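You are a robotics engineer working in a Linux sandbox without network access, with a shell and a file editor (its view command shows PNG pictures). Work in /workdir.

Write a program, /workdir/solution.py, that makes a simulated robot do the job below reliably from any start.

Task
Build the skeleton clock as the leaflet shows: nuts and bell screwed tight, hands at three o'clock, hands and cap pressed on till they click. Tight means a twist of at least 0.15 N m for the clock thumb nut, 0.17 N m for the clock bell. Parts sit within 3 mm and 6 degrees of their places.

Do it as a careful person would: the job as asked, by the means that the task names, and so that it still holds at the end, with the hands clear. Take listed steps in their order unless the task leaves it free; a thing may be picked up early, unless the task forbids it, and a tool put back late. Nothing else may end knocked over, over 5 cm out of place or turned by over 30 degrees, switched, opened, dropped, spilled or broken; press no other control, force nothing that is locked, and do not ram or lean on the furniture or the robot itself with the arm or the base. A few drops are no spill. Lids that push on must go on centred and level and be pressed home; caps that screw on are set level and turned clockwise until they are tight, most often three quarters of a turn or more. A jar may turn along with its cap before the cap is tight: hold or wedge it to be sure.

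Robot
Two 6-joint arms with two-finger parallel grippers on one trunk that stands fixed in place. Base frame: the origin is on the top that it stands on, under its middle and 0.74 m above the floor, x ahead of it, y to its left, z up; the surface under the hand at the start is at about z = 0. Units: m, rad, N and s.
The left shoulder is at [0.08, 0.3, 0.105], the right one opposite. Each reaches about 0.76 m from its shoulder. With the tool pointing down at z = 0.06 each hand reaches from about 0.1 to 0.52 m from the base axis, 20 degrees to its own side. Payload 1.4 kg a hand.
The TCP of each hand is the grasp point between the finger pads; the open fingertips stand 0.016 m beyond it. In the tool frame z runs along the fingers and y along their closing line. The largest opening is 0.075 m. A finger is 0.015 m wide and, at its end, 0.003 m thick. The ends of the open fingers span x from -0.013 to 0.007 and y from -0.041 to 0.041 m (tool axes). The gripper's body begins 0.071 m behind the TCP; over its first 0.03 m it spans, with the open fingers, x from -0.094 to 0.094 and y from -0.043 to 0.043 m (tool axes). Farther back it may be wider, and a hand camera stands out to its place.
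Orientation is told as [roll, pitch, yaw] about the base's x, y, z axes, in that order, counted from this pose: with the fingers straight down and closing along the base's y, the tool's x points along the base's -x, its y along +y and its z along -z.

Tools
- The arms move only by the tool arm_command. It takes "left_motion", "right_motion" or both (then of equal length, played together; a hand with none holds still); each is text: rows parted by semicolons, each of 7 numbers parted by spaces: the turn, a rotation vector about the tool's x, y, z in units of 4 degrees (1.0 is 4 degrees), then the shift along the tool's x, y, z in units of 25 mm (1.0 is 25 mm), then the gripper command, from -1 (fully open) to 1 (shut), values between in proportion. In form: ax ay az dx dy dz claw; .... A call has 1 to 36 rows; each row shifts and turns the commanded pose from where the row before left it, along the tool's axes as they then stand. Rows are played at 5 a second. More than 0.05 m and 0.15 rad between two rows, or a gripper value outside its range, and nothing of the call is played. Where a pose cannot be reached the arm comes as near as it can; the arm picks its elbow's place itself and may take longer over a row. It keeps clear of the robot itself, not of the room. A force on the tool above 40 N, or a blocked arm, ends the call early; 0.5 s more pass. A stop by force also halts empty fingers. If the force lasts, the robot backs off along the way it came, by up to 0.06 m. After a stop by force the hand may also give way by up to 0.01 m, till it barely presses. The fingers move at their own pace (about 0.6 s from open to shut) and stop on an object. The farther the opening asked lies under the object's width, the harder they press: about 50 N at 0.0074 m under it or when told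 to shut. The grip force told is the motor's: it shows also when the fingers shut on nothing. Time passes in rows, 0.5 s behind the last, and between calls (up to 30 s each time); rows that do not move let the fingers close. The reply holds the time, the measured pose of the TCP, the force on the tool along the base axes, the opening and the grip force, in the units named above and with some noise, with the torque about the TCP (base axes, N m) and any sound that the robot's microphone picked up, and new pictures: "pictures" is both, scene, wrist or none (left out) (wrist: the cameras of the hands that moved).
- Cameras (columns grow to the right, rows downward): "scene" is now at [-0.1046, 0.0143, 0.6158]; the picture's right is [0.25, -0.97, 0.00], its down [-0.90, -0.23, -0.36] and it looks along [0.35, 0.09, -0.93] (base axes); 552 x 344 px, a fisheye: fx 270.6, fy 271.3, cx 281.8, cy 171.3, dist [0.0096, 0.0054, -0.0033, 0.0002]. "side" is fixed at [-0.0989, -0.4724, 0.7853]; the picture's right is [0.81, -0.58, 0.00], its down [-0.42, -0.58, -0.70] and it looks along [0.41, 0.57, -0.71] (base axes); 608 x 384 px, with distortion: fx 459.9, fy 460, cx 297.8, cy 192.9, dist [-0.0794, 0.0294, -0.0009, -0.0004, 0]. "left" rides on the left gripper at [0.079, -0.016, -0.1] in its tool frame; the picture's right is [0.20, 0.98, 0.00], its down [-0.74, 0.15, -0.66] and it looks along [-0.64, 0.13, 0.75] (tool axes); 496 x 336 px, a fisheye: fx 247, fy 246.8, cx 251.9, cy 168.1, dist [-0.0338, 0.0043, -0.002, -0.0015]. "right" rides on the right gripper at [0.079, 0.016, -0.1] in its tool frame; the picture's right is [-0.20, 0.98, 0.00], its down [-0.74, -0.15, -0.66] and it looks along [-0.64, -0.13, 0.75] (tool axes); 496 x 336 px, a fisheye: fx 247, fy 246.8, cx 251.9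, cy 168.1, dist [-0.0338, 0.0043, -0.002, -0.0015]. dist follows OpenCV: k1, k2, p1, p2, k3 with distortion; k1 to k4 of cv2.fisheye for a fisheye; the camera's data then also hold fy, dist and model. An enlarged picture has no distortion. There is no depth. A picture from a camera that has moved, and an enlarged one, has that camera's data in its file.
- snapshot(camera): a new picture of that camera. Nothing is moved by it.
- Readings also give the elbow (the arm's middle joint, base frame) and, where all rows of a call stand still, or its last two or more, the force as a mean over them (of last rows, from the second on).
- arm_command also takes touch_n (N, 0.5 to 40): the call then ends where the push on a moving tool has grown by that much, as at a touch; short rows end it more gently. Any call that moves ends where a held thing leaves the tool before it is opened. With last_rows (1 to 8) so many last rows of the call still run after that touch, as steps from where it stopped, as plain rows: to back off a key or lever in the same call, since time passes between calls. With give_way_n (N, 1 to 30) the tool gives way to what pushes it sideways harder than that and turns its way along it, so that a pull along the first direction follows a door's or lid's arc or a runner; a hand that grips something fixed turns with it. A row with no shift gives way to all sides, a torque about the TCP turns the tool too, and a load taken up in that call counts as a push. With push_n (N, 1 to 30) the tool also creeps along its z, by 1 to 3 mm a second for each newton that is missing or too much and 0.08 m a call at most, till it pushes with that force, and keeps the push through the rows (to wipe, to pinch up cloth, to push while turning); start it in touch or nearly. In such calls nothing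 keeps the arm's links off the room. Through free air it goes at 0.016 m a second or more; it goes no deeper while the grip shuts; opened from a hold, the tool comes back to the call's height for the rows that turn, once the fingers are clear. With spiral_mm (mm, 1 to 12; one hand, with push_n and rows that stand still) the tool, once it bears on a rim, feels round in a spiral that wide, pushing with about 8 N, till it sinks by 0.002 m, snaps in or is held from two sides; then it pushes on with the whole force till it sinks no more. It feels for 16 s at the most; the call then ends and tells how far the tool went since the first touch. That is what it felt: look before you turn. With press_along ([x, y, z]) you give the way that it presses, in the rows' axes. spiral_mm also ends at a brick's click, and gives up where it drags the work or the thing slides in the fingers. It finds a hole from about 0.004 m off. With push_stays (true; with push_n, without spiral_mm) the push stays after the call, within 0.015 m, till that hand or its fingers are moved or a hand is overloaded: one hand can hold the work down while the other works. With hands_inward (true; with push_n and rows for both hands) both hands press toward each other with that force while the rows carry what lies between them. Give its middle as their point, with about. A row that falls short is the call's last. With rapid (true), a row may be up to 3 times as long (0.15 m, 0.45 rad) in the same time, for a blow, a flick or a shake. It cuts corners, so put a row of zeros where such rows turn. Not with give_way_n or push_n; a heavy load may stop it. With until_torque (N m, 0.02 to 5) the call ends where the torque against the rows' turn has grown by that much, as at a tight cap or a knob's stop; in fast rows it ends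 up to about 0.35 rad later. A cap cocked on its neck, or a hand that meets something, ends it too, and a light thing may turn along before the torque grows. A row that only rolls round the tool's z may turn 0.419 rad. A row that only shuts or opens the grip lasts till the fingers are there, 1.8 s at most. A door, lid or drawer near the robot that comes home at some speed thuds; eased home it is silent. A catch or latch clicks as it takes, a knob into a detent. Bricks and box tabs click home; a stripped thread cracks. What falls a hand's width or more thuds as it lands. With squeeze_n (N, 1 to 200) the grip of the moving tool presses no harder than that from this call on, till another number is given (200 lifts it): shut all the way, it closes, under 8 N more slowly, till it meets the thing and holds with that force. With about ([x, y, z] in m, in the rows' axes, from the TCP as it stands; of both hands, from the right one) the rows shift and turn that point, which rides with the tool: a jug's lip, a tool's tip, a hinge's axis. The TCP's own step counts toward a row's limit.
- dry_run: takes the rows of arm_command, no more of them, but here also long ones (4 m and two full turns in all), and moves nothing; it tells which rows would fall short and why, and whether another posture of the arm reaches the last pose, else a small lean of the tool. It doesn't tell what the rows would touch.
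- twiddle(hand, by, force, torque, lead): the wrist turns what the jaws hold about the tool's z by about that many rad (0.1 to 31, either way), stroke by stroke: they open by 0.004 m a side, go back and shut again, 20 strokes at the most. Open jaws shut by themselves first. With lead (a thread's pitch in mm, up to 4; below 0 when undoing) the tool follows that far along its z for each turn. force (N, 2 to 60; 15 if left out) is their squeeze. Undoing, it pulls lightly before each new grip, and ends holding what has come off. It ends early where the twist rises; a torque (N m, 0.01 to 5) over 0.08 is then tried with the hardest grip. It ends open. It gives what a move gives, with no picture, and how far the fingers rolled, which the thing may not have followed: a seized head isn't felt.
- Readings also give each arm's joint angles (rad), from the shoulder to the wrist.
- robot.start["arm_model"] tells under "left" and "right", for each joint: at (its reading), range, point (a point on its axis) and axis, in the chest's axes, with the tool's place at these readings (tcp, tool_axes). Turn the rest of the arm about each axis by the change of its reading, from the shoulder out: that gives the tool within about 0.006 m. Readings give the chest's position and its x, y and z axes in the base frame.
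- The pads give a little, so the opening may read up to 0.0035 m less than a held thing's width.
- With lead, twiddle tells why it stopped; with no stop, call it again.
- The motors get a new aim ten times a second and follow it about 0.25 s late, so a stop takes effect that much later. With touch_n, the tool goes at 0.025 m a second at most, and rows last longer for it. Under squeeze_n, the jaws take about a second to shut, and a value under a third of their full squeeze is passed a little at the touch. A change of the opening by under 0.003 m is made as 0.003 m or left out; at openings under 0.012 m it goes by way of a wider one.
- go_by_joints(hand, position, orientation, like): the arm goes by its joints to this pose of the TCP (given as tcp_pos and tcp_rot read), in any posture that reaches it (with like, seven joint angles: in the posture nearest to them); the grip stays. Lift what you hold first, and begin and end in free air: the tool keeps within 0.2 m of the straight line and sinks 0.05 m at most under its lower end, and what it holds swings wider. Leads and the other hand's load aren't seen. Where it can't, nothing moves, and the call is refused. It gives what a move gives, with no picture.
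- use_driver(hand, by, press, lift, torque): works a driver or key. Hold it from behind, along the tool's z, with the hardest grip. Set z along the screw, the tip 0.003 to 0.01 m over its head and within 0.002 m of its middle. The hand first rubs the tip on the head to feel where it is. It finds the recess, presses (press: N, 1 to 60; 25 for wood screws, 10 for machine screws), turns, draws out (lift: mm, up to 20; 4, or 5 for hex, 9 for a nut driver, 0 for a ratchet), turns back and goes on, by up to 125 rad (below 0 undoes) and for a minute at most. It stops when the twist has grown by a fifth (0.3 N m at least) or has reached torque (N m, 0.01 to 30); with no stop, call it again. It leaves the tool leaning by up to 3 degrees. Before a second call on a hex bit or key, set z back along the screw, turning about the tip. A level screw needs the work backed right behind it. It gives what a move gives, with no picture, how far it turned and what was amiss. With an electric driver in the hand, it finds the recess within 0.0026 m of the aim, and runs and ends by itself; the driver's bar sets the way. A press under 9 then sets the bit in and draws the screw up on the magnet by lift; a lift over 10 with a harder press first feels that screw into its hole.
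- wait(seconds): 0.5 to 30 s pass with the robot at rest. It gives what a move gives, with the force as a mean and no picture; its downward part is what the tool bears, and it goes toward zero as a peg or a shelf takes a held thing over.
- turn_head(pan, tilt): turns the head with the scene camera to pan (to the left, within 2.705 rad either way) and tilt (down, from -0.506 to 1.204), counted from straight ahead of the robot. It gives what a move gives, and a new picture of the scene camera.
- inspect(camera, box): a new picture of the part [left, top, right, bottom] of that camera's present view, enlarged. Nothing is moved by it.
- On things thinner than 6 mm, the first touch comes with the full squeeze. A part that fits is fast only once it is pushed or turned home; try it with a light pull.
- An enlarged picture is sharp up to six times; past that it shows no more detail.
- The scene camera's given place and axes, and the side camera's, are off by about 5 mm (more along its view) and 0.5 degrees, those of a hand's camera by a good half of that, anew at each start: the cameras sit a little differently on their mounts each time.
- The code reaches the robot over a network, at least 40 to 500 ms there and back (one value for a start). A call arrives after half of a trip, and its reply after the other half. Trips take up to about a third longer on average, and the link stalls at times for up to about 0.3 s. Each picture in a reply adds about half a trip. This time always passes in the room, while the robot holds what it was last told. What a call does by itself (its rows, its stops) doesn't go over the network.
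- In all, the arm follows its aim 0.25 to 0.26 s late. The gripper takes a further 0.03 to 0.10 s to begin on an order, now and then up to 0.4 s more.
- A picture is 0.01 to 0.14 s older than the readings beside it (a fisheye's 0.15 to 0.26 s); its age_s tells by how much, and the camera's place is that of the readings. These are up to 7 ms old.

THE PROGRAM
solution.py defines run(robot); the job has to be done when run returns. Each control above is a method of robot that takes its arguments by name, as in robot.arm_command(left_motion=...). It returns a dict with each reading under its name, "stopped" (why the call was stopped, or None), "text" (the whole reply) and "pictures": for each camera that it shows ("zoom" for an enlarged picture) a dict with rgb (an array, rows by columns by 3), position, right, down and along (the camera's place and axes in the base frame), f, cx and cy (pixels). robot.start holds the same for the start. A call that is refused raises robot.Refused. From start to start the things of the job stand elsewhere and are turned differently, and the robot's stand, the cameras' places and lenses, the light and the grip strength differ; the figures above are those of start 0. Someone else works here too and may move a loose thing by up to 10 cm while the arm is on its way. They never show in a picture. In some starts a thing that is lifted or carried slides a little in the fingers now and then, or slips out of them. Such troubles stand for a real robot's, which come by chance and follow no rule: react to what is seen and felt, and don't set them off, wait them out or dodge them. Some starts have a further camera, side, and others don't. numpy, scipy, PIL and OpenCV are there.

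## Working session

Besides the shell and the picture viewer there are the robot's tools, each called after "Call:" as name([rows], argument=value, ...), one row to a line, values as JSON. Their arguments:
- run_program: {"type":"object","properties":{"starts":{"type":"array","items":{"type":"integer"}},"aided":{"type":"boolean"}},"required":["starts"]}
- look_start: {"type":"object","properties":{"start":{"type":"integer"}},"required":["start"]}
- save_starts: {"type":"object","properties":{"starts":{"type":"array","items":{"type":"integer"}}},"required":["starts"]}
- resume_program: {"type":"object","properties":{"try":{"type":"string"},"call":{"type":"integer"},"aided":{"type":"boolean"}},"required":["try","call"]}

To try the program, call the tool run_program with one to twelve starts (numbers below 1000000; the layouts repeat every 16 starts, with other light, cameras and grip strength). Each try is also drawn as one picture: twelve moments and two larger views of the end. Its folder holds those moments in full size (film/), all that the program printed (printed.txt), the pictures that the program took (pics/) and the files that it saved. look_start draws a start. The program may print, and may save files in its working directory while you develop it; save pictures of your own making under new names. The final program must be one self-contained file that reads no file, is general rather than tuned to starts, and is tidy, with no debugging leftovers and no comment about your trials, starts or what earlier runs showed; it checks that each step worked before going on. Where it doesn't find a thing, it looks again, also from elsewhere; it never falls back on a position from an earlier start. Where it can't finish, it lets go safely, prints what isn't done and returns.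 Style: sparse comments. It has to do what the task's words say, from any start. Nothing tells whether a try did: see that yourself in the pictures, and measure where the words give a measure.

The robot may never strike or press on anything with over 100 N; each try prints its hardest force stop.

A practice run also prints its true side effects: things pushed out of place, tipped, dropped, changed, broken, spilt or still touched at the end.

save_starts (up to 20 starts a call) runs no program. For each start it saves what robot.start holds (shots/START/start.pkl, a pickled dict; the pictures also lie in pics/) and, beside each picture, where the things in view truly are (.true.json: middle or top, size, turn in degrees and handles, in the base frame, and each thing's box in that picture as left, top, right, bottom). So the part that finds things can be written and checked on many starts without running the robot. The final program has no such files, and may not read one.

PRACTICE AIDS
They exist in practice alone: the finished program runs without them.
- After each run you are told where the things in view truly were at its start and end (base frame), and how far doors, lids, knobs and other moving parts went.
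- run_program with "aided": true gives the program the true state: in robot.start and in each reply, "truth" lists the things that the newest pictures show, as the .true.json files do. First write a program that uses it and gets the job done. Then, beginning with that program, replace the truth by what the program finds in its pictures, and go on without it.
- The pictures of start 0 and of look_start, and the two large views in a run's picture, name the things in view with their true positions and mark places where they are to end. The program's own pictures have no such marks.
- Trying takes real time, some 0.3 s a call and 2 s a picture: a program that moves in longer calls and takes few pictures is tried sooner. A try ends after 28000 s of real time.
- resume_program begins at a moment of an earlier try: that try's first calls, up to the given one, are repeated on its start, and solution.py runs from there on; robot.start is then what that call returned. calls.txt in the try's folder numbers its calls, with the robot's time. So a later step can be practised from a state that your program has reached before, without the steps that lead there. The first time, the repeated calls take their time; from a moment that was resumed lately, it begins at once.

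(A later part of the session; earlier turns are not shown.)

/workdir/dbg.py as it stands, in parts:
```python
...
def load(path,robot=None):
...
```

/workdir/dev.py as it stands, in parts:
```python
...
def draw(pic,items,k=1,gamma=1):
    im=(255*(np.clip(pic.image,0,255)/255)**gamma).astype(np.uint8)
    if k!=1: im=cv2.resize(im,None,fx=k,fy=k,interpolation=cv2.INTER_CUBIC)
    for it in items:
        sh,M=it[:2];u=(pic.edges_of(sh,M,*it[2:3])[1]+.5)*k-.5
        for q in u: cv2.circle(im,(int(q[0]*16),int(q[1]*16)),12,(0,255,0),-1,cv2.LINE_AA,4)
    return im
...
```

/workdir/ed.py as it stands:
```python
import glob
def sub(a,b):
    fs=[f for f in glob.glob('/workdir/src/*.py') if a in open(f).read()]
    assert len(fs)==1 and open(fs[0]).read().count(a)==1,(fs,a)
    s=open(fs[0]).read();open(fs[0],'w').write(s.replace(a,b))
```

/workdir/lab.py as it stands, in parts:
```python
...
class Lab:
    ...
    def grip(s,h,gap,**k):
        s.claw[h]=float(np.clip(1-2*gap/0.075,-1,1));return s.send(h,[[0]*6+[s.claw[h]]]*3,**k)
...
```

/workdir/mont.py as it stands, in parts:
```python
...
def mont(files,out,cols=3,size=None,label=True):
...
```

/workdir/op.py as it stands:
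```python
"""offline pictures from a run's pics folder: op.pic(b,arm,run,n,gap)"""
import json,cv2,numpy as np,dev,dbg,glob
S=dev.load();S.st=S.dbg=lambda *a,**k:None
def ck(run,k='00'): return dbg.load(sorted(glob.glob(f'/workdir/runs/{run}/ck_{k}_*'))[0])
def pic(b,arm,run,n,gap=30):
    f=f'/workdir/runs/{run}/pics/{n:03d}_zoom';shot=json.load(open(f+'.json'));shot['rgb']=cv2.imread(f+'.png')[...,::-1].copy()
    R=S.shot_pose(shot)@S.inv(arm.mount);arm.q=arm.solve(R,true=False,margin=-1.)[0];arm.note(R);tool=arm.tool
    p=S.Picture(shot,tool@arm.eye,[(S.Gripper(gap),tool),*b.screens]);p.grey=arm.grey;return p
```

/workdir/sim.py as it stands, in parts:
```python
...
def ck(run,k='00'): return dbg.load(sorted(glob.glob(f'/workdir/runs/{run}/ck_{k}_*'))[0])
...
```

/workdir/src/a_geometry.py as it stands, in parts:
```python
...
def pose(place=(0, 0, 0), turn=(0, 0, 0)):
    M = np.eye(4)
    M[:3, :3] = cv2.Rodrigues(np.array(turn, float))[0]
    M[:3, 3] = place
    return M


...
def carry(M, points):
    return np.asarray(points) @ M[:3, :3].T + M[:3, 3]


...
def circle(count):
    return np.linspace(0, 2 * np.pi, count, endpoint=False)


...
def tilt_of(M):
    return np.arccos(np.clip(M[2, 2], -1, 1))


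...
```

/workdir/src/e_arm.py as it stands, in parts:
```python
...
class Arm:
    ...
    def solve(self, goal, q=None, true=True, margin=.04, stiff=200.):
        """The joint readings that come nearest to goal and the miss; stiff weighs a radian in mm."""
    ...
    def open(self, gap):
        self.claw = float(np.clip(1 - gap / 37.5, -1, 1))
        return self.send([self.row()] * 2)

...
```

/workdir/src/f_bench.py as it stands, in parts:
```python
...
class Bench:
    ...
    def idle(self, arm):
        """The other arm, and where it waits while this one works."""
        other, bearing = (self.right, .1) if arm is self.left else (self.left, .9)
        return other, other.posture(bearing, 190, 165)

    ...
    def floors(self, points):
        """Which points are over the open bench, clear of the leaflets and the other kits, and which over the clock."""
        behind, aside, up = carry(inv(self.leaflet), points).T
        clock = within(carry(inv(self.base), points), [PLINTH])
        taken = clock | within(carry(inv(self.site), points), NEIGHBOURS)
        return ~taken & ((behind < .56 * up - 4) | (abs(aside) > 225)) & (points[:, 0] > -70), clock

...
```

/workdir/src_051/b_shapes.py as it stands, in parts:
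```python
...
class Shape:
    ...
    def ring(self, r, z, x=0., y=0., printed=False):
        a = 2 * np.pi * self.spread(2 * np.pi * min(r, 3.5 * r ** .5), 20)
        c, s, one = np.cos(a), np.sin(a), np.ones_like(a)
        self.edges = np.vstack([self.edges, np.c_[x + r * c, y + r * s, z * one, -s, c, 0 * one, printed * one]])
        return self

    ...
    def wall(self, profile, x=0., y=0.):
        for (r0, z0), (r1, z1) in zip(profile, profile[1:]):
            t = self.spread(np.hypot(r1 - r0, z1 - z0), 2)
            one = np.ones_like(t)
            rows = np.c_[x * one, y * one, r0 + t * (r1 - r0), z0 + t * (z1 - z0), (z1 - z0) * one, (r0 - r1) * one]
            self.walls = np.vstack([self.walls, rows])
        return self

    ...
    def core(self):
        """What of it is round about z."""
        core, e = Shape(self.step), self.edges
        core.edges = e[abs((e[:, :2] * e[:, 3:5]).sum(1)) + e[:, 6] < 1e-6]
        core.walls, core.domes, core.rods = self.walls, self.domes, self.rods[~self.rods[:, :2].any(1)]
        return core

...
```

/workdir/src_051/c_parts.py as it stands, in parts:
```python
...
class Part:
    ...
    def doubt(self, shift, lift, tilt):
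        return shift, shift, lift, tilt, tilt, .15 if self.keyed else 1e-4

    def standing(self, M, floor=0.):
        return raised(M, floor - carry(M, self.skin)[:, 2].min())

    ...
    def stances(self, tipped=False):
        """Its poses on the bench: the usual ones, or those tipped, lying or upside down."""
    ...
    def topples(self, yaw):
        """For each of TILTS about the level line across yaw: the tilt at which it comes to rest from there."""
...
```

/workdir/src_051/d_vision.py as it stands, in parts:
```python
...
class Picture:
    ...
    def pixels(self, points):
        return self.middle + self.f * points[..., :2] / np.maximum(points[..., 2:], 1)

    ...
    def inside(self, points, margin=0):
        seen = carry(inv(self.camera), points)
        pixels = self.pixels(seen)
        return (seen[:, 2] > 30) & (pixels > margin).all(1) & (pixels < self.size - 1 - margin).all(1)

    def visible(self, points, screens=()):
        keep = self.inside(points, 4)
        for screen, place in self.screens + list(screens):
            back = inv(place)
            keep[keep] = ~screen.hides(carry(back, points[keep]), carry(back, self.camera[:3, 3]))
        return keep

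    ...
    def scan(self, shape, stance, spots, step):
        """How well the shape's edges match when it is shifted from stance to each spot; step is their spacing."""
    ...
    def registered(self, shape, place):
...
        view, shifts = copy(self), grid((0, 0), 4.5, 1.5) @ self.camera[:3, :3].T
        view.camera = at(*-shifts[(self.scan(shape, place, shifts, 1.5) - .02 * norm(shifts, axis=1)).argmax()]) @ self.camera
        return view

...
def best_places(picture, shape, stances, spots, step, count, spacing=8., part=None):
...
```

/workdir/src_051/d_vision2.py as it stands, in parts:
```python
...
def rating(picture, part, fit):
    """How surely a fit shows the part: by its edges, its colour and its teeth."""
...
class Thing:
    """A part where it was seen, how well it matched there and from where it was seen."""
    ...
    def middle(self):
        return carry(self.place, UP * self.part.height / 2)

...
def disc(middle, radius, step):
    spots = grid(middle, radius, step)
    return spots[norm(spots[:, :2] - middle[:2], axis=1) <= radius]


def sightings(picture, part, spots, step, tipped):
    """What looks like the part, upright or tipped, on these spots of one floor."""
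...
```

```bash
cd /workdir; cat > /tmp/p.py <<'E'
from ed import sub
sub("""        self.barred += (goal @ grip.grasp,) * (tilt_of(goal) > .4)
""","""        if tilt_of(goal) > .4:
            self.barred += goal @ grip.grasp,
""")
E
python /tmp/p.py; export OMP_NUM_THREADS=1 OPENBLAS_NUM_THREADS=1; timeout 560 python rg.py 0 30 2>&1 | cut -c1-260
```

```text
1 start76 thumb nut (301,36) tilt 89: OK n=2 2s L90/w0/-.05 >39@116.24.(.48) L0/w0/.10
0 start102 thumb nut (157,24) tilt 90: OK n=2 2s L90/w0/.85 >23@148.19.(.64) L0/w0/.10
3 start99 brass wheel (510,335) tilt 148: OK n=3 15s L149/w1/.55 >180@16.2.(.02) L180/w1/.85 >84@84.549.(.13) L38/w0/-.35
2 start99 anchor (106,36) tilt 89: OK n=3 23s L90/w1/.70 >113@96.-3.(.05) L90/w0/-.48 >6@116.22.(.66) L0/w0/.18
4 start84 minute hand (386,16) tilt 90: OK n=2 18s !there is no way to !there is no way to nudge !there is no way to nudge !there is no way to R90/w0/.00 >45@131.2.(.44) L0/w0/.10
6 start75 thumb nut (26,-78) tilt 179: OK n=3 19s R180/w0/-.60 >101@107.3.(.01) L90/w0/-.05 >62@151.18.(.23) L0/w0/.10
7 start104 thumb nut (192,118) tilt 90: OK n=2 4s L90/w0/.10 >62@165.32.(.25) L43/w0/.55
5 start82 dial (377,-30) tilt 179: FAIL n=0 45s !there is no way to !there is no way to nudge !there is no way to nudge !there is no way to nudge !there is no way to
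8 start84 pillar (95,434) tilt 90: OK n=3 12s L90/w1/-.48 >107@178.9.(.07) L90/w0/.55 >11@126.546.(.51) L0/w0/.25
9 start74 hour hand (166,14) tilt 90: OK n=2 2s R90/w0/.70 >17@116.4.(.48) L0/w0/.10
10 start97 cap (284,56) tilt 90: OK n=2 4s L90/w0/.25 >39@21.5.(.21) L0/w0/.18
11 start67 copper wheel (171,186) tilt 145: OK n=2 5s L145/w2/.38 >84@82.55.(.13) L50/w0/.55
12 start79 anchor (196,481) tilt 89: OK n=3 6s L90/w0/-.20 >90@82.-5.(.06) L90/w0/.70 >11@103.8.(.47) L0/w0/-.05
13 start103 hour hand (300,-61) tilt 90: OK n=2 4s R90/w0/.40 >28@248.6.(.49) L0/w0/.10
15 start104 thumb nut (185,36) tilt 41: OK n=1 1s L42/w0/-.20
16 start78 thumb nut (184,-32) tilt 43: OK n=1 0s L43/w0/.39
17 start85 hour hand (242,-21) tilt 89: OK n=2 2s R90/w0/-.48 >17@115.4.(.59) L0/w0/.18
18 start103 pillar (152,252) tilt 89: OK n=3 5s L90/w0/.10 >90@144.19.(.09) L90/w0/.55 >11@164.37.(.42) L0/w0/.18
14 start67 dial (420,-105) tilt 179: FAIL n=0 26s !there is no way to !there is no way to nudge !there is no way to nudge !there is no way to nudge !there is no way to
20 start103 pillar (341,651) tilt 90: OK n=3 9s L90/w0/.10 >90@144.19.(.09) L90/w0/.55 >11@164.37.(.42) L0/w0/.18
19 start79 pillar (98,384) tilt 90: FAIL n=0 30s !there is no way to !there is no way to nudge !there is no way to nudge !there is no way to nudge !there is no way to
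22 start97 pillar (67,539) tilt 90: OK n=2 3s L90/w0/.70 >11@246.48.(.61) L0/w0/.18
23 start64 thumb nut (278,-123) tilt 179: OK n=3 10s R180/w0/-.60 >101@162.-62.(.07) R90/w0/.10 >51@146.-15.(.42) L0/w0/-.05
24 start73 pillar (555,440) tilt 90: OK n=3 12s L90/w0/.55 >90@151.539.(.09) L90/w0/-.60 >0@175.5.(.74) L0/w0/.32
25 start77 copper wheel (156,482) tilt 49: OK n=1 0s L50/w0/-.34
26 start102 pillar (125,540) tilt 89: OK n=2 2s L90/w0/.40 >11@126.546.(.31) L0/w0/.18
27 start64 thumb nut (327,-108) tilt 41: OK n=2 2s R42/w0/.40 >0@10.5.(.87) L0/w0/-.20
28 start82 hour hand (182,73) tilt 179: OK n=3 13s L180/w0/.55 >113@262.92.(.04) L90/w0/.25 >45@262.94.(.39) L0/w0/.10
21 start71 dial (333,57) tilt 179: FAIL n=0 51s !there is no way to !there is no way to nudge !there is no way to nudge !there is no way to nudge !there is no way to
```

```bash
cd /workdir; export OMP_NUM_THREADS=1 OPENBLAS_NUM_THREADS=1; timeout 100 python rg.py 19 20 x -v 2>&1 | cut -c1-200 | head -20; timeout 450 python rg.py 30 90 2>&1 | cut -c1-230 | grep -v -E "OK n=[123] "
```

```text
plan pillar [ 98. 385.   9.] 1.0 tilt 90 merit 0.0
Trying there is no way to take the pillar
plan pillar [ 98. 385.   9.] 1.0 tilt 90 merit 0.0
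Trying there is no way to take the pillar
plan pillar [ 98. 385.   9.] 1.0 tilt 90 merit 0.0
nudge pillar [ 98. 385.   9.] merit 0.0 None
Trying there is no way to take the pillar
plan pillar [ 98. 385.   9.] 1.0 tilt 90 merit 0.0
nudge pillar [ 98. 385.   9.] merit 0.0 None
Trying there is no way to take the pillar
plan pillar [ 98. 385.   9.] 1.0 tilt 90 merit 0.0
nudge pillar [ 98. 385.   9.] merit 0.0 None
Trying there is no way to take the pillar
19 start79 pillar (98,384) tilt 90: FAIL n=0 29s 
50 start97 dial (384,-15) tilt 179: FAIL n=0 32s !there is no way to !there is no way to nudge !there is no way to nudge !there is no way to nudge !there is no way to
51 start73 minute hand (231,-87) tilt 89: FAIL n=5 2s R90/w0/-.20 !the left arm does  R90/w0/-.20 !the left arm does  R90/w0/-.20 !the left arm does  R90/w0/-.20 !the left arm does  R90/w0/-.20 !the left arm does 
```

```bash
cd /workdir; export OMP_NUM_THREADS=1 OPENBLAS_NUM_THREADS=1; timeout 100 python rg.py 51 52 x -v 2>&1 | cut -c1-200 | head -8
cat > t9.py <<'E'
import sim,numpy as np,rg
S=sim.S
for run in rg.RUNS:
    b=sim.ck(run)
    print(run,[ (round(b.idle(a)[0].solve(b.idle(a)[1])[1],1)) for a in (b.left,b.right)],end='; ')
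E
python t9.py
```

```text
plan minute hand [231. -88.   8.] 1.0 tilt 90 merit 0.0
pick right minute hand [231. -88.   8.] tilt 90 waist 0 lean -0.20 merit 0.95
   no go: a pose is out of reach
   no go: a pose is out of reach
   no go: a pose is out of reach
Trying the left arm does not get out of the way
plan minute hand [231. -88.   8.] 1.0 tilt 90 merit 0.0
pick right minute hand [231. -88.   8.] tilt 90 waist 0 lean -0.20 merit 0.95
042_start64 [np.float64(13.7), np.float64(2.4)]; 042_start65 [np.float64(8.9), np.float64(11.9)]; 042_start66 [np.float64(11.4), np.float64(14.2)]; 042_start67 [np.float64(7.8), np.float64(13.8)]; 042_start68 [np.float64(7.4), np.float64(13.3)]; 042_start69 [np.float64(14.3), np.float64(21.5)]; 042_start70 [np.float64(4.0), np.float64(13.1)]; 042_start71 [np.float64(8.9), np.float64(13.2)]; 043_start72 [np.float64(11.5), np.float64(10.2)]; 043_start73 [np.float64(17.3), np.float64(25.7)]; 043_start74 [np.float64(11.4), np.float64(7.1)]; 043_start75 [np.float64(0.0), np.float64(7.7)]; 044_start76 [np.float64(13.4), np.float64(8.4)]; 044_start77 [np.float64(15.2), np.float64(13.7)]; 044_start78 [np.float64(2.1), np.float64(0.4)]; 044_start79 [np.float64(12.5), np.float64(6.7)]; 047_start80 [np.float64(13.3), np.float64(2.0)]; 047_start82 [np.float64(10.7), np.float64(13.9)]; 048_start84 [np.float64(7.5), np.float64(12.9)]; 048_start85 [np.float64(14.1), np.float64(21.6)]; 048_start97 [np.float64(8.7), np.float64(12.1)]; 048_start99 [np.float64(6.8), np.float64(13.4)]; 051_start102 [np.float64(6.3), np.float64(13.2)]; 051_start103 [np.float64(9.0), np.float64(13.2)]; 051_start104 [np.float64(12.1), np.float64(9.9)]; 051_start115 [np.float64(6.7), np.float64(12.8)]; 
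```

```bash
cd /workdir; export OMP_NUM_THREADS=1 OPENBLAS_NUM_THREADS=1; python - <<'E'
from ed import sub
sub("if arm.solve(goal)[1] > 25:","if arm.solve(goal)[1] > 60:")
E
ls runs/051_start102/ck_*; awk '/checkpoint 03/{f=1} /checkpoint 04/{f=0} f' runs/051_start102/out.txt | grep -v "examine" | cut -c1-150 | head -20;  awk '/checkpoint 03/{f=1} /checkpoint 04/{f=0} f' runs/051_start102/out.txt | grep "examine" | cut -c1-90 | awk 'NR%3==0' | tail -22; sed -n 350,358p runs/051_start102/calls.txt | cut -c1-150; ls runs/051_start102/pics | sed -n 400,404p
```

```text
runs/051_start102/ck_00_257.pkl
runs/051_start102/ck_01_284.pkl
runs/051_start102/ck_02_316.pkl
runs/051_start102/ck_03_351.pkl
runs/051_start102/ck_04_902.pkl
runs/051_start102/ck_05_944.pkl
runs/051_start102/ck_06_972.pkl
runs/051_start102/ck_07_1009.pkl
runs/051_start102/ck_08_1043.pkl
runs/051_start102/ck_09_1074.pkl
runs/051_start102/ck_10_1128.pkl
runs/051_start102/ck_11_1162.pkl
runs/051_start102/ck_12_1191.pkl
runs/051_start102/ck_13_1217.pkl
runs/051_start102/ck_14_1338.pkl
runs/051_start102/ck_15_1372.pkl
runs/051_start102/ck_16_1437.pkl
runs/051_start102/ck_17_1516.pkl
runs/051_start102/ck_18_1589.pkl
runs/051_start102/ck_19_1683.pkl
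== checkpoint 03 351 t=578 cpu=114
plan escape wheel [265. 518.  20.] 0.95 tilt 1 merit 0.87
pick left escape wheel [265. 518.  20.] tilt 1 waist 0 lean 0.18 merit 0.94
   TRUE 354 escape wheel [325 551  18] tilt 81 yaw -144.0
   0355_locate escape 0.07/227 [19.9 18.3 -0.0 3.9 -0.3 -0.0] tilt4
Trying again: the escape wheel is not where it was.
Searching for the escape wheel.
Searching for the escape wheel.
Searching for the escape wheel.
Searching for the escape wheel.
Searching for the escape wheel.
plan escape wheel [331. 551.  18.] 0.73 tilt 81 merit 0.0
   bare [100. -25.   0.] 648 0.0
pick left escape wheel [331. 551.  18.] tilt 81 waist 0 lean -0.48 merit 0.93
   0841_locate escape 0.72/225 [1.2 0.4 -0.2 -0.0 0.1 0.0] tilt81
   0844_locate escape 0.77/225 [-0.0 0.3 -1.5 0.1 0.1 -0.0] tilt81
   0848_locate escape 0.76/213 [0.3 0.3 0.7 0.1 0.1 -0.0] tilt81
   850 shut tip [338.3 536.7 18.2] lag [-1.5 0.7 1.8] F [2.4 0.7 2.4] M [-0.08 -0.01 0.08] gap 14.3 
   0852_hold escape 0.76/152 [-0.6 -1.4 1.5 -1.6 -0.1 0.1] tilt81
put [101. -23.   1.] tilt 6 lean 0.84 merit 0.69
   0382_examine escape 0.31/0 [5.5 1.4 -0.4 1.0 -1.9 -0.0] tilt119
   0475_examine escape 0.25/0 [-12.0 -0.3 -0.8 -0.2 1.9 0.0] tilt47
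   0484_examine escape -0.09/0 [1.5 1.5 43.1 -178.6 0.0 -5.0] tilt129
   0635_examine escape 0.15/0 [-14.5 -5.2 0.3 -0.3 2.0 -0.0] tilt44
   0644_examine escape 0.12/0 [-6.7 -6.7 -1.0 0.2 -0.9 0.0] tilt105
   0653_examine escape 0.17/0 [-5.3 -8.9 -0.4 0.8 -6.9 0.0] tilt111
   0708_examine escape 0.08/0 [-11.5 -2.5 0.4 -0.1 1.5 0.0] tilt56
   0824_examine escape 0.28/0 [5.4 -3.3 0.0 -0.0 1.7 0.0] tilt59
   0833_examine escape 0.73/0 [-3.6 -0.4 0.0 -0.2 4.0 0.1] tilt81
   0868_examine escape 0.89/0 [1.0 -1.0 0.5 -2.2 4.6 -50.2] tilt0
350 577.8 s inspect
351 578.3 s inspect
352 580.8 s arm_command
353 581.2 s dry_run
354 588.2 s arm_command
355 588.5 s inspect
356 589.1 s dry_run
357 593.6 s arm_command
358 593.9 s inspect
1433_zoom.png
1435_zoom.json
1435_zoom.png
1442_zoom.json
1442_zoom.png
```

```bash
cd /workdir; cat src/d_vision.py
```

```text
# ---------------------------------------------------------------- vision

def coloured(name, colours):
    """Whether colours, given relative to the bench's grey, can be those of that stuff."""
    r, g, b = np.moveaxis(colours, -1, 0)
    light = r + g + b + .02
    warmth, yellow = (r - b) / light, (g - b) / (abs(r - b) + .01)
    return (light > 5.5) | {'brass': (warmth > .17) & (yellow > .35), 'copper': (warmth > .12) & (yellow < .44),
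                            'blue': (warmth < -.06) & (light < 1.3) | (warmth < -.2), 'black': (abs(warmth) < .25) & (light < 1.4),
                            'steel': (abs(warmth) < .2) & (light > .7)}[name]


class Picture:
    """An enlarged (pinhole) picture, the camera's pose and the things that may block its view."""

    def __init__(self, shot, camera, screens=()):
        self.image = cv2.GaussianBlur(shot['rgb'].astype(np.float32), (0, 0), .8)
        self.f, self.middle = shot['f'], np.array([shot['cx'], shot['cy']])
        self.size = np.array(self.image.shape[1::-1])
        self.camera, self.screens = camera, list(screens)
        self.maps, self.grey = {}, np.median(self.image[::8, ::8], (0, 1))

    def pixels(self, points):
        return self.middle + self.f * points[..., :2] / np.maximum(points[..., 2:], 1)

    def edges_of(self, shape, M, screens=(), clip=True):
        """Points on the shape's visible edges, their pixels, the edges' normals there and their kinds."""
        eye = self.camera[:3, 3]
        rows = shape.outline(carry(inv(M), eye))
        view = inv(self.camera) @ M
        pixels = self.pixels(carry(view, rows[:, :3]))
        if clip:
            keep = self.visible(carry(M, rows[:, :3]), screens)
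            rows, pixels = rows[keep], pixels[keep]
        along = self.pixels(carry(view, rows[:, :3] + .01 * rows[:, 3:6])) - pixels
        normals = along[:, ::-1] * (-1, 1) / (norm(along, axis=1)[:, None] + 1e-12)
        return rows[:, :3], pixels, normals, rows[:, 6] > 0

    def inside(self, points, margin=0):
        seen = carry(inv(self.camera), points)
        pixels = self.pixels(seen)
        return (seen[:, 2] > 30) & (pixels > margin).all(1) & (pixels < self.size - 1 - margin).all(1)

    def visible(self, points, screens=()):
        keep = self.inside(points, 4)
        for screen, place in self.screens + list(screens):
            back = inv(place)
            keep[keep] = ~screen.hides(carry(back, points[keep]), carry(back, self.camera[:3, 3]))
        return keep

    def colours(self, points):
        pixels = self.pixels(carry(inv(self.camera), points)).astype(np.float32)
        return cv2.remap(self.image, pixels[None], None, cv2.INTER_LINEAR, borderMode=cv2.BORDER_REPLICATE)[0]

    def shows(self, colour, points, radius):
        """Which points have some of that colour within radius of them."""
        if colour not in self.maps:
            self.maps[colour] = cv2.distanceTransform(np.uint8(~coloured(colour, self.image[::4, ::4] / self.grey)), cv2.DIST_L2, 3)
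        seen = carry(inv(self.camera), points)
        x, y = (self.pixels(seen).clip(0, self.size - 1) // 4).astype(int).T
        return self.maps[colour][y, x] < radius * self.f / seen[:, 2] / 4

    def edge_maps(self, shrink):
        """For eight directions, how much a shrunk copy looks like an edge of that direction near each pixel."""
        if shrink not in self.maps:
            small = cv2.resize(self.image, None, fx=1 / shrink, fy=1 / shrink, interpolation=cv2.INTER_AREA)
            gx, gy = (cv2.Sobel(small, -1, *k) for k in ((1, 0), (0, 1)))
            a, b = (gx * gx - gy * gy).sum(2), 2 * (gx * gy).sum(2)
            size = np.hypot(a, b) + 1e-6
            strength = np.clip(np.sqrt(size) / (.55 * cv2.blur(small.mean(2), (5, 5)) + 22) - .15, 0, 1)
            maps = [strength * np.maximum(a * np.cos(k) + b * np.sin(k), 0) ** 2 / size ** 2 for k in np.arange(8) * np.pi / 4]
            maps = np.array([cv2.GaussianBlur(m.astype(np.float32), (0, 0), .7) for m in maps])
            maps -= .7 * cv2.GaussianBlur(maps.mean(0), (0, 0), 2)
            self.maps[shrink] = np.pad(maps, ((0, 0), (1, 1), (1, 1)))
        return self.maps[shrink]

    def scan(self, shape, stance, spots, step):
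        """How well the shape's edges match when it is shifted from stance to each spot; step is their spacing."""
        scores = np.zeros(len(spots))
        view = inv(self.camera)
        distance = norm(spots.mean(0) - self.camera[:3, 3])
        cells = np.floor((spots[:, :2] - spots[:, :2].min(0)) / (.25 * distance)) @ (1, 1000)
        for cell in np.unique(cells):
            group = spots[cells == cell]
            M = at(*group.mean(0)) @ stance
            points, _, normals, _ = self.edges_of(shape, M, clip=False)
            if len(points) < 12:
                continue
            every = len(points) // 70 + 1
            bins = np.round(np.arctan2(normals[::every, 1], normals[::every, 0]) * 8 / np.pi).astype(int) % 8
            scale = self.f / carry(view, M[:3, 3])[2]
            shrink = 2 ** max(0., np.round(2 * np.log2(.55 * step * scale)) / 2)
            maps = self.edge_maps(shrink)
            seen = carry(view @ stance, points[::every]).astype(np.float32) + (group @ view[:3, :3].T).astype(np.float32)[:, None]
            x, y = ((seen[..., k] / seen[..., 2].clip(1) * float(self.f / shrink) + float((self.middle[k] + .5) / shrink + 1))
                    .clip(0, maps.shape[2 - k] - 1).astype(np.int32) for k in (0, 1))
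            scores[cells == cell] = maps[bins, y, x].mean(1) * min(1, 2.2 - 2.2 * abs(np.exp(.25j * np.pi * bins).mean()))
        return scores

    def registered(self, shape, place):
        """A copy whose camera is shifted, by no more than its pose is in doubt, so that the shape shows at place."""
        view, shifts = copy(self), grid((0, 0), 4.5, 1.5) @ self.camera[:3, :3].T
        view.camera = at(*-shifts[(self.scan(shape, place, shifts, 1.5) - .02 * norm(shifts, axis=1)).argmax()]) @ self.camera
        return view

    def snap(self, pixels, normals, printed, reach):
        """How far along each normal the nearest clear edge lies, and how clear it is."""
        steps = np.arange(-np.ceil(reach) - 3, np.ceil(reach) + 3.1, .5)
        spots = pixels[:, None] + normals[:, None] * steps[:, None]
        aside = normals[:, None, ::-1] * (-1.5, 1.5)
        strip = sum(cv2.remap(self.image, (spots + k * aside).astype(np.float32), None, cv2.INTER_LINEAR,
                              borderMode=cv2.BORDER_REPLICATE) for k in (-1, 0, 1)) / 3
        step = norm(strip[:, 7:-5] - strip[:, 5:-7], axis=2)
        line = (strip[:, 2:-10] + strip[:, 10:-2] - 2 * strip[:, 6:-6]).mean(2)
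        strength = np.where(printed[:, None], line, step)
        clear = (strength / (.018 * strip[:, 6:-6].mean(2) + 1.6))[:, 1:-1]
        steps = steps[7:-7]
        peak = (strength[:, 1:-1] >= strength[:, :-2]) & (strength[:, 1:-1] > strength[:, 2:])
        merit = np.where(peak, np.sqrt(abs(clear)) * np.exp(-(steps / reach) ** 2), 0) * (clear > .5)
        n, i = np.arange(len(pixels)), merit.argmax(1)
        a, b, c = strength[n, i], strength[n, i + 1], strength[n, i + 2]
        offset = steps[i] + .25 * np.clip((a - c) / np.minimum(a - 2 * b + c, -1e-6), -1, 1)
        return offset, np.clip(clear[n, i] - .5, 0, 1) * (merit[n, i] > 0)


class Fit:
    """A shape's pose as fitted to the edges in pictures. doubt is that of the guess: mm and rad, in its axes.
    score is the share of its edges that match, weakest that share among the edges of the worst direction."""

    def __init__(self, shape, guess, pictures, doubt, reach=2., screens=(), start=None):
        M = guess if start is None else start
        prior = np.diag(np.array(doubt, float) ** -2)
        self.score = self.weakest = self.count = 0
        for share in (1, 1, .7, .5, .35, .2, .1, 0):
            found = [self.match(picture, shape, M, reach * share, screens) for picture in pictures]
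            found = [f for f in found if f]
            if not found:
                break
            for _ in range(3):
                slopes, misses, clear, slack = map(np.concatenate, zip(*[self.misses(M, *f) for f in found]))
                weights = clear / (1 + (misses / slack) ** 2) ** 2 / slack ** 2 * min(1, 150 / len(clear))
                change = np.linalg.solve(slopes.T * weights @ slopes + prior,
                                         slopes.T @ (weights * misses) - prior @ twist(inv(guess) @ M))
                M = M @ pose(change[:3], change[3:])
            marks, (nx, ny) = clear * np.exp(-(misses / slack) ** 2), np.vstack([f[2] for f in found]).T
            ways = np.round(np.arctan2(ny, nx) * 4 / np.pi).astype(int) % 4
            self.score, self.count = marks.mean(), len(marks)
            self.weakest = ((np.bincount(ways, marks, 4) + 1) / (np.bincount(ways, minlength=4) + 3)).min()
        self.pose = M

    @staticmethod
    def match(picture, shape, M, reach, screens):
        points, pixels, normals, printed = picture.edges_of(shape, M, screens)
        if len(points) < 12:
            return None
        scale = picture.f / np.median(carry(inv(picture.camera) @ M, points)[:, 2])
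        slack = np.hypot(.9, scale * np.hypot(.1, .6 * reach))
        offsets, clear = picture.snap(pixels, normals, printed, max(2 * slack / 1.2, 2))
        return picture, points, normals, (pixels * normals).sum(1) + offsets, clear, np.full(len(clear), slack)

    @staticmethod
    def misses(M, picture, points, normals, targets, clear, slack):
        view = inv(picture.camera) @ M
        seen = carry(view, points)
        pull = np.c_[normals, -(normals * seen[:, :2]).sum(1) / seen[:, 2]] * picture.f / seen[:, 2:] @ view[:3, :3]
        return np.c_[pull, np.cross(points, pull)], targets - (picture.pixels(seen) * normals).sum(1), clear, slack


def best_of(fits):
    return max(fits, key=lambda fit: fit.score)


def grid(middle, span, step):
    x, y = np.meshgrid(*[np.arange(-k, k + step / 2, step) for k in np.broadcast_to(span, 2)])
    return np.c_[x.ravel() + middle[0], y.ravel() + middle[1], np.zeros(x.size)]


def best_places(picture, shape, stances, spots, step, count, spacing=8., part=None):
    """The best matching poses of the shape, some way apart, among all stances at all spots; a part's colour counts too."""
    scores = np.array([picture.scan(shape, stance, spots, step) for stance in stances])
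    for row, stance in zip(scores, stances if part else ()):
        good = row > .1
        patches = spots[good, None] + carry(stance, part.patch[::len(part.patch) // 5])
        row[good] *= .5 + .5 * picture.shows(part.colour, patches.reshape(-1, 3), 1.5).reshape(patches.shape[:2]).mean(1)
    turns, places = np.array(stances)[:, :3, :3], []
    for _ in range(count):
        k, i = np.unravel_index(scores.argmax(), scores.shape)
        if scores[k, i] > 0:
            places.append((scores[k, i], at(*spots[i]) @ stances[k]))
        scores[np.ix_(norm(turns - turns[k], axis=(1, 2)) < .35, norm(spots - spots[i], axis=1) < spacing)] = 0
    return places
```

```bash
cd /workdir; export OMP_NUM_THREADS=1 OPENBLAS_NUM_THREADS=1; cat > a20.py <<'E'
import op,numpy as np,dev,mont,glob,json
S=op.S;run='051_start102';b=op.ck(run,'03');part=S.ESCAPE
true=np.array([328,551,18.]);ims=[]
ns=sorted(int(p.split('/')[-1].split('_')[0]) for p in glob.glob(f'runs/{run}/pics/*_zoom.json'))
print(len(ns),ns[100:260:4])
print('floor',b.floors(true[None]),S.carry(S.inv(b.site),true).round(),S.carry(S.inv(b.leaflet),true).round())
for n in ns:
    if not 280<n<830: continue
    shot=json.load(open(f'runs/{run}/pics/{n:03d}_zoom.json'))
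    if shot['position'][1]<.1: continue
    p=op.pic(b,b.left,run,n,28)
    if not p.inside(true[None],10)[0]: continue
    spots=S.disc(true*(1,1,0),30,2.5);spots=spots[b.floors(spots+10*S.UP)[0]]
    ss=S.sightings(p,part,spots,2.5,True)
    print(n,'vis',p.visible(true[None])[0],'d',round(S.norm(p.camera[:3,3]-true)),len(spots),[(round(s.score,2),round(np.degrees(S.tilt_of(s.place))),s.middle.round().tolist()) for s in ss[:2]])
    c=p.pixels(S.carry(S.inv(p.camera),true)).astype(int).clip(70,426)
    ims.append(dev.draw(p,[(part.shape,s.place) for s in ss[:1]],2,.6)[2*c[1]-140:2*c[1]+140,2*c[0]-140:2*c[0]+140])
mont.mont(ims[:12],'v/a.png',4,280)
E
python a20.py 2>&1 | cut -c1-250 | tail -30
```

```text
558 [346, 357, 377, 386, 398, 411, 423, 436, 449, 461, 474, 487, 499, 512, 524, 539, 552, 564, 577, 591, 604, 617, 629, 641, 654, 667, 679, 692, 704, 718, 731, 743, 756, 772, 785, 797, 809, 822, 834, 846]
floor (array([ True]), array([False])) [ 26. 422.  -7.] [-216.  361.   18.]
298 vis True d 143 397 []
300 vis True d 127 397 []
304 vis True d 110 397 []
401 vis False d 293 397 []
405 vis True d 267 397 []
408 vis True d 254 397 [(np.float64(0.5), 117, [337.0, 571.0, 23.0]), (np.float64(0.46), 117, [339.0, 569.0, 23.0])]
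414 vis False d 351 397 [(np.float64(0.46), 107, [311.0, 534.0, 25.0])]
417 vis True d 326 397 []
420 vis True d 254 397 []
423 vis True d 254 397 []
427 vis True d 257 397 [(np.float64(0.48), 119, [340.0, 571.0, 21.0])]
471 vis True d 374 397 []
483 vis True d 284 397 [(np.float64(0.45), 126, [347.0, 536.0, 29.0])]
493 vis True d 354 397 []
496 vis True d 248 397 []
617 vis True d 304 397 []
620 vis True d 272 397 [(np.float64(0.51), 131, [329.0, 560.0, 27.0])]
626 vis True d 254 397 [(np.float64(0.48), 49, [310.0, 544.0, 17.0])]
794 vis True d 233 397 [(np.float64(0.59), 85, [331.0, 551.0, 20.0])]
797 vis True d 507 397 [(np.float64(0.51), 154, [340.0, 554.0, 25.0]), (np.float64(0.5), 159, [316.0, 551.0, 27.0])]
800 vis True d 354 397 [(np.float64(0.53), 88, [328.0, 551.0, 20.0]), (np.float64(0.47), 80, [305.0, 560.0, 19.0])]
803 vis True d 262 397 [(np.float64(0.49), 64, [314.0, 555.0, 11.0])]
809 vis True d 242 397 [(np.float64(0.47), 89, [330.0, 550.0, 22.0])]
816 vis True d 306 397 []
```

View /workdir/v/a.png

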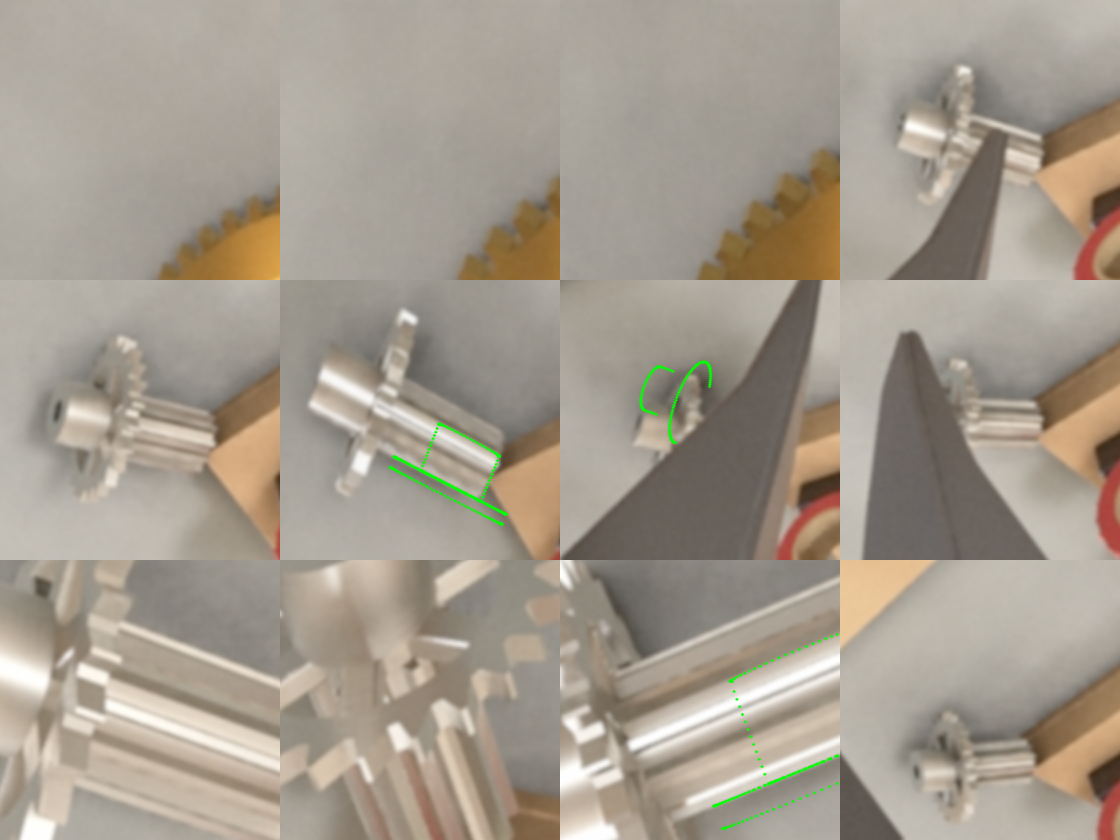

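```bash
cd /workdir; export OMP_NUM_THREADS=1 OPENBLAS_NUM_THREADS=1; sed -n 1,126p src/b_shapes.py | grep -n -A14 -E "def (core|outline|chamfer|tube)" | head -70; cat > a21.py <<'E'
import op,numpy as np,dev,mont,glob,json,pickle
S=op.S;run='051_start102';b=op.ck(run,'03');part=S.ESCAPE
L=pickle.load(open(f'runs/{run}/fits.pkl','rb'));T=[l for l in L if l['n']==844][0]['pose'];ims=[]
t=S.Thing(part,T)
for n in 405,408,483,493,496,617,620,626,794,809:
    p=op.pic(b,b.left,run,n,28)
    v=p.registered(part.core,T);M=S.at(*(p.camera-v.camera)[:3,3])@T
    fit=S.Fit(part.shape,M,[p],part.doubt(4,6,.15),2.5)
    spots=S.disc(t.middle*(1,1,0),30,2.5)
    sc=p.scan(part.core,fit.pose,np.zeros((1,3)),2.5)[0]
    pl=S.best_places(p,part.core,part.stances(True),spots,2.5,24,14,part)
    near=[(i,round(s,2)) for i,(s,P) in enumerate(pl) if S.norm(S.Thing(part,P).middle-t.middle)<12 and P[:3,2]@T[:3,2]>.9]
    print(n,'fit %.2f/%d weakest %.2f rating %.2f scan %.2f'%(fit.score,fit.count,fit.weakest,S.rating(p,part,fit),sc),'top %.2f last %.2f'%(pl[0][0],pl[-1][0]),near)
    c=p.pixels(S.carry(S.inv(p.camera),t.middle)).astype(int).clip(70,426)
    ims.append(dev.draw(p,[(part.shape,fit.pose)],2,.6)[2*c[1]-140:2*c[1]+140,2*c[0]-140:2*c[0]+140])
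mont.mont(ims[:12],'v/a.png',5,280)
E
python a21.py 2>&1 | cut -c1-250 | tail -30
```

```text
24:    def chamfer(self, r):
25-        """The lead-in that every bore has on its underside."""
26-        return self.ring(r - .25, 0).ring(r + .8, 0)
27-
28-    def path(self, corners, z=None):
29-        corners = np.array([c if z is None else (*c, z) for c in corners], float)
30-        for a, b in zip(corners, corners[1:]):
31-            t = self.spread(norm(b - a), 2)[:, None]
32-            rows = np.c_[a + t * (b - a), np.tile((b - a) / norm(b - a), (len(t), 1)), 0 * t]
33-            self.edges = np.vstack([self.edges, rows])
34-        return self
35-
36-    def rectangle(self, x0, x1, y0, y1, z):
37-        return self.path([(x0, y0), (x1, y0), (x1, y1), (x0, y1), (x0, y0)], z)
38-
--
51:    def tube(self, r, z0, z1, x=0., y=0.):
52-        return self.rod(r, z0, z1, x, y).wall([(r, z0 + .7), (r, z1 - .7)], x, y)
53-
54-    def dome(self, r, z):
55-        self.domes.append((r, z * UP))
56-        return self
57-
58-    def block(self, x0, x1, y0, y1, z0, z1):
59-        self.blocks = np.vstack([self.blocks, [x0, y0, z0, x1, y1, z1]])
60-        return self
61-
62-    def add(self, other, M, edges=False):
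63-        """Takes in the bulk, and if asked the edges, of an upright shape at M."""
64-        for x, y, r, z0, z1 in other.rods:
65-            x, y, z = carry(M, (x, y, z0))
--
73:    def core(self):
74-        """What of it is round about z."""
75-        core, e = Shape(self.step), self.edges
76-        core.edges = e[abs((e[:, :2] * e[:, 3:5]).sum(1)) + e[:, 6] < 1e-6]
77-        core.walls, core.domes, core.rods = self.walls, self.domes, self.rods[~self.rods[:, :2].any(1)]
78-        return core
79-
80-    def skin(self):
81-        """Points spread over the bulk's top and rim."""
82-        points = []
83-        for x, y, r, z0, z1 in self.rods:
84-            for ring in np.arange(r, 0, -5):
85-                a = np.linspace(0, 2 * np.pi, int(1.5 * ring) + 5)[1:]
86-                for z in np.linspace(z0, z1, int((z1 - z0) / 10) + 2) if ring == r else (z1,):
87-                    points.append(np.c_[x + ring * np.cos(a), y + ring * np.sin(a), z + 0 * a])
--
107:    def outline(self, eye):
108-        """The edges and wall contours that are seen from eye."""
109-        x, y, r, z, out, up = self.walls.T
110-        cosine = (r - up * (eye[2] - z) / out) / (np.hypot(eye[0] - x, eye[1] - y) + 1e-9)
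111-        rows = [self.edges]
112-        for side in (1, -1):
113-            a = np.arctan2(eye[1] - y, eye[0] - x) + side * np.arccos(np.clip(cosine, -1, 1))
114-            points = np.c_[x + r * np.cos(a), y + r * np.sin(a), z]
115-            along = np.cross(np.c_[out * np.cos(a), out * np.sin(a), up], eye - points)
116-            rows.append(np.c_[points, along / norm(along, axis=1)[:, None], 0 * z][abs(cosine) < 1])
117-        for r, middle in self.domes:
118-            ray = (eye - middle) / norm(eye - middle)
119-            half = Shape(self.step).ring(r, 0).edges
120-            half = half[half[:, 0] < 0]
121-            M = at(*middle, np.arctan2(ray[1], ray[0])) @ pose(turn=(0, np.arccos(ray[2]), 0))
405 fit 0.72/225 weakest 0.56 rating 0.63 scan 0.16 top 0.28 last 0.22 [(14, np.float64(0.23)), (15, np.float64(0.23)), (20, np.float64(0.22))]
408 fit 0.52/200 weakest 0.34 rating 0.45 scan 0.10 top 0.32 last 0.20 []
483 fit 0.61/225 weakest 0.41 rating 0.47 scan 0.14 top 0.26 last 0.21 [(5, np.float64(0.23))]
493 fit 0.69/74 weakest 0.34 rating 0.53 scan 0.06 top 0.21 last 0.18 []
496 fit 0.65/225 weakest 0.55 rating 0.58 scan 0.13 top 0.25 last 0.21 []
617 fit 0.78/225 weakest 0.65 rating 0.73 scan 0.22 top 0.30 last 0.22 []
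620 fit 0.79/225 weakest 0.70 rating 0.77 scan 0.16 top 0.32 last 0.22 []
626 fit 0.71/226 weakest 0.64 rating 0.69 scan 0.19 top 0.27 last 0.21 []
794 fit 0.63/181 weakest 0.53 rating 0.59 scan 0.25 top 0.30 last 0.20 [(10, np.float64(0.24)), (21, np.float64(0.2))]
809 fit 0.69/226 weakest 0.58 rating 0.60 scan 0.18 top 0.27 last 0.20 [(4, np.float64(0.24)), (14, np.float64(0.22)), (15, np.float64(0.22))]
```

```bash
cd /workdir; export OMP_NUM_THREADS=1 OPENBLAS_NUM_THREADS=1; cat > a22.py <<'E'
import op,numpy as np,dev,mont,glob,json,pickle,copy,time,sys
S=op.S;run='051_start102';b=op.ck(run,'03');part=S.ESCAPE
L=pickle.load(open(f'runs/{run}/fits.pkl','rb'));T=[l for l in L if l['n']==844][0]['pose'];t=S.Thing(part,T)
P={n:op.pic(b,b.left,run,n,28) for n in (405,408,483,496,617,620,626,794,809)}
core0,st0=copy.deepcopy(part.core),part.stances
def fine(tipped):
    out=st0(tipped)
    for tilt in {abs(round(x,3)) for x in part.topples(0)}:
        if .1<tilt<3: out+=[part.standing(S.at(0,0,0,w)@S.pose(turn=(tilt,0,0))@S.at(0,0,-part.height/2,1.4),3) for w in S.circle(48)]
    return out
print({abs(round(x,2)) for x in part.topples(0)})
def job(v):
    part.core=copy.deepcopy(core0);part.stances=fine if 'f' in v else st0
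    if 'p' in v: part.core.wall([(7.6,.7),(7.6,27)]).ring(7.6,0)
    r=[];t0=time.time()
    for n,p in P.items():
        spots=S.disc(t.middle*(1,1,0)-(20,30,0),90,2.5);spots=spots[b.floors(spots+10*S.UP)[0]]
        ss=S.sightings(p,part,spots,2.5,True)
        good=[s for s in ss if S.norm(s.middle-t.middle)<12 and abs(s.place[:3,2]@T[:3,2])>.9];bad=[s.score for s in ss if s not in good]
        r.append('%.2f/%.2f'%(max([s.score for s in good],default=0),max(bad,default=0)))
    return v+' %.1fs '%((time.time()-t0)/len(P))+' '.join(r)
from multiprocessing import Pool
for l in Pool(2).map(job,['-','p','f','pf']): print(l)
E
python a22.py 2>&1 | cut -c1-250 | tail
```

```text
{np.float64(0.0), np.float64(1.18), np.float64(2.36), np.float64(3.14)}
- 1.8s 0.00/0.00 0.00/0.51 0.00/0.00 0.00/0.00 0.00/0.46 0.00/0.00 0.00/0.00 0.59/0.00 0.00/0.00
p 2.0s 0.00/0.00 0.00/0.51 0.00/0.00 0.00/0.00 0.00/0.00 0.00/0.00 0.00/0.00 0.59/0.00 0.00/0.00
f 2.7s 0.00/0.00 0.00/0.53 0.00/0.00 0.00/0.00 0.00/0.46 0.00/0.00 0.00/0.00 0.59/0.00 0.00/0.00
pf 2.8s 0.00/0.00 0.00/0.51 0.00/0.00 0.00/0.00 0.00/0.00 0.00/0.00 0.00/0.00 0.59/0.47 0.00/0.00
```

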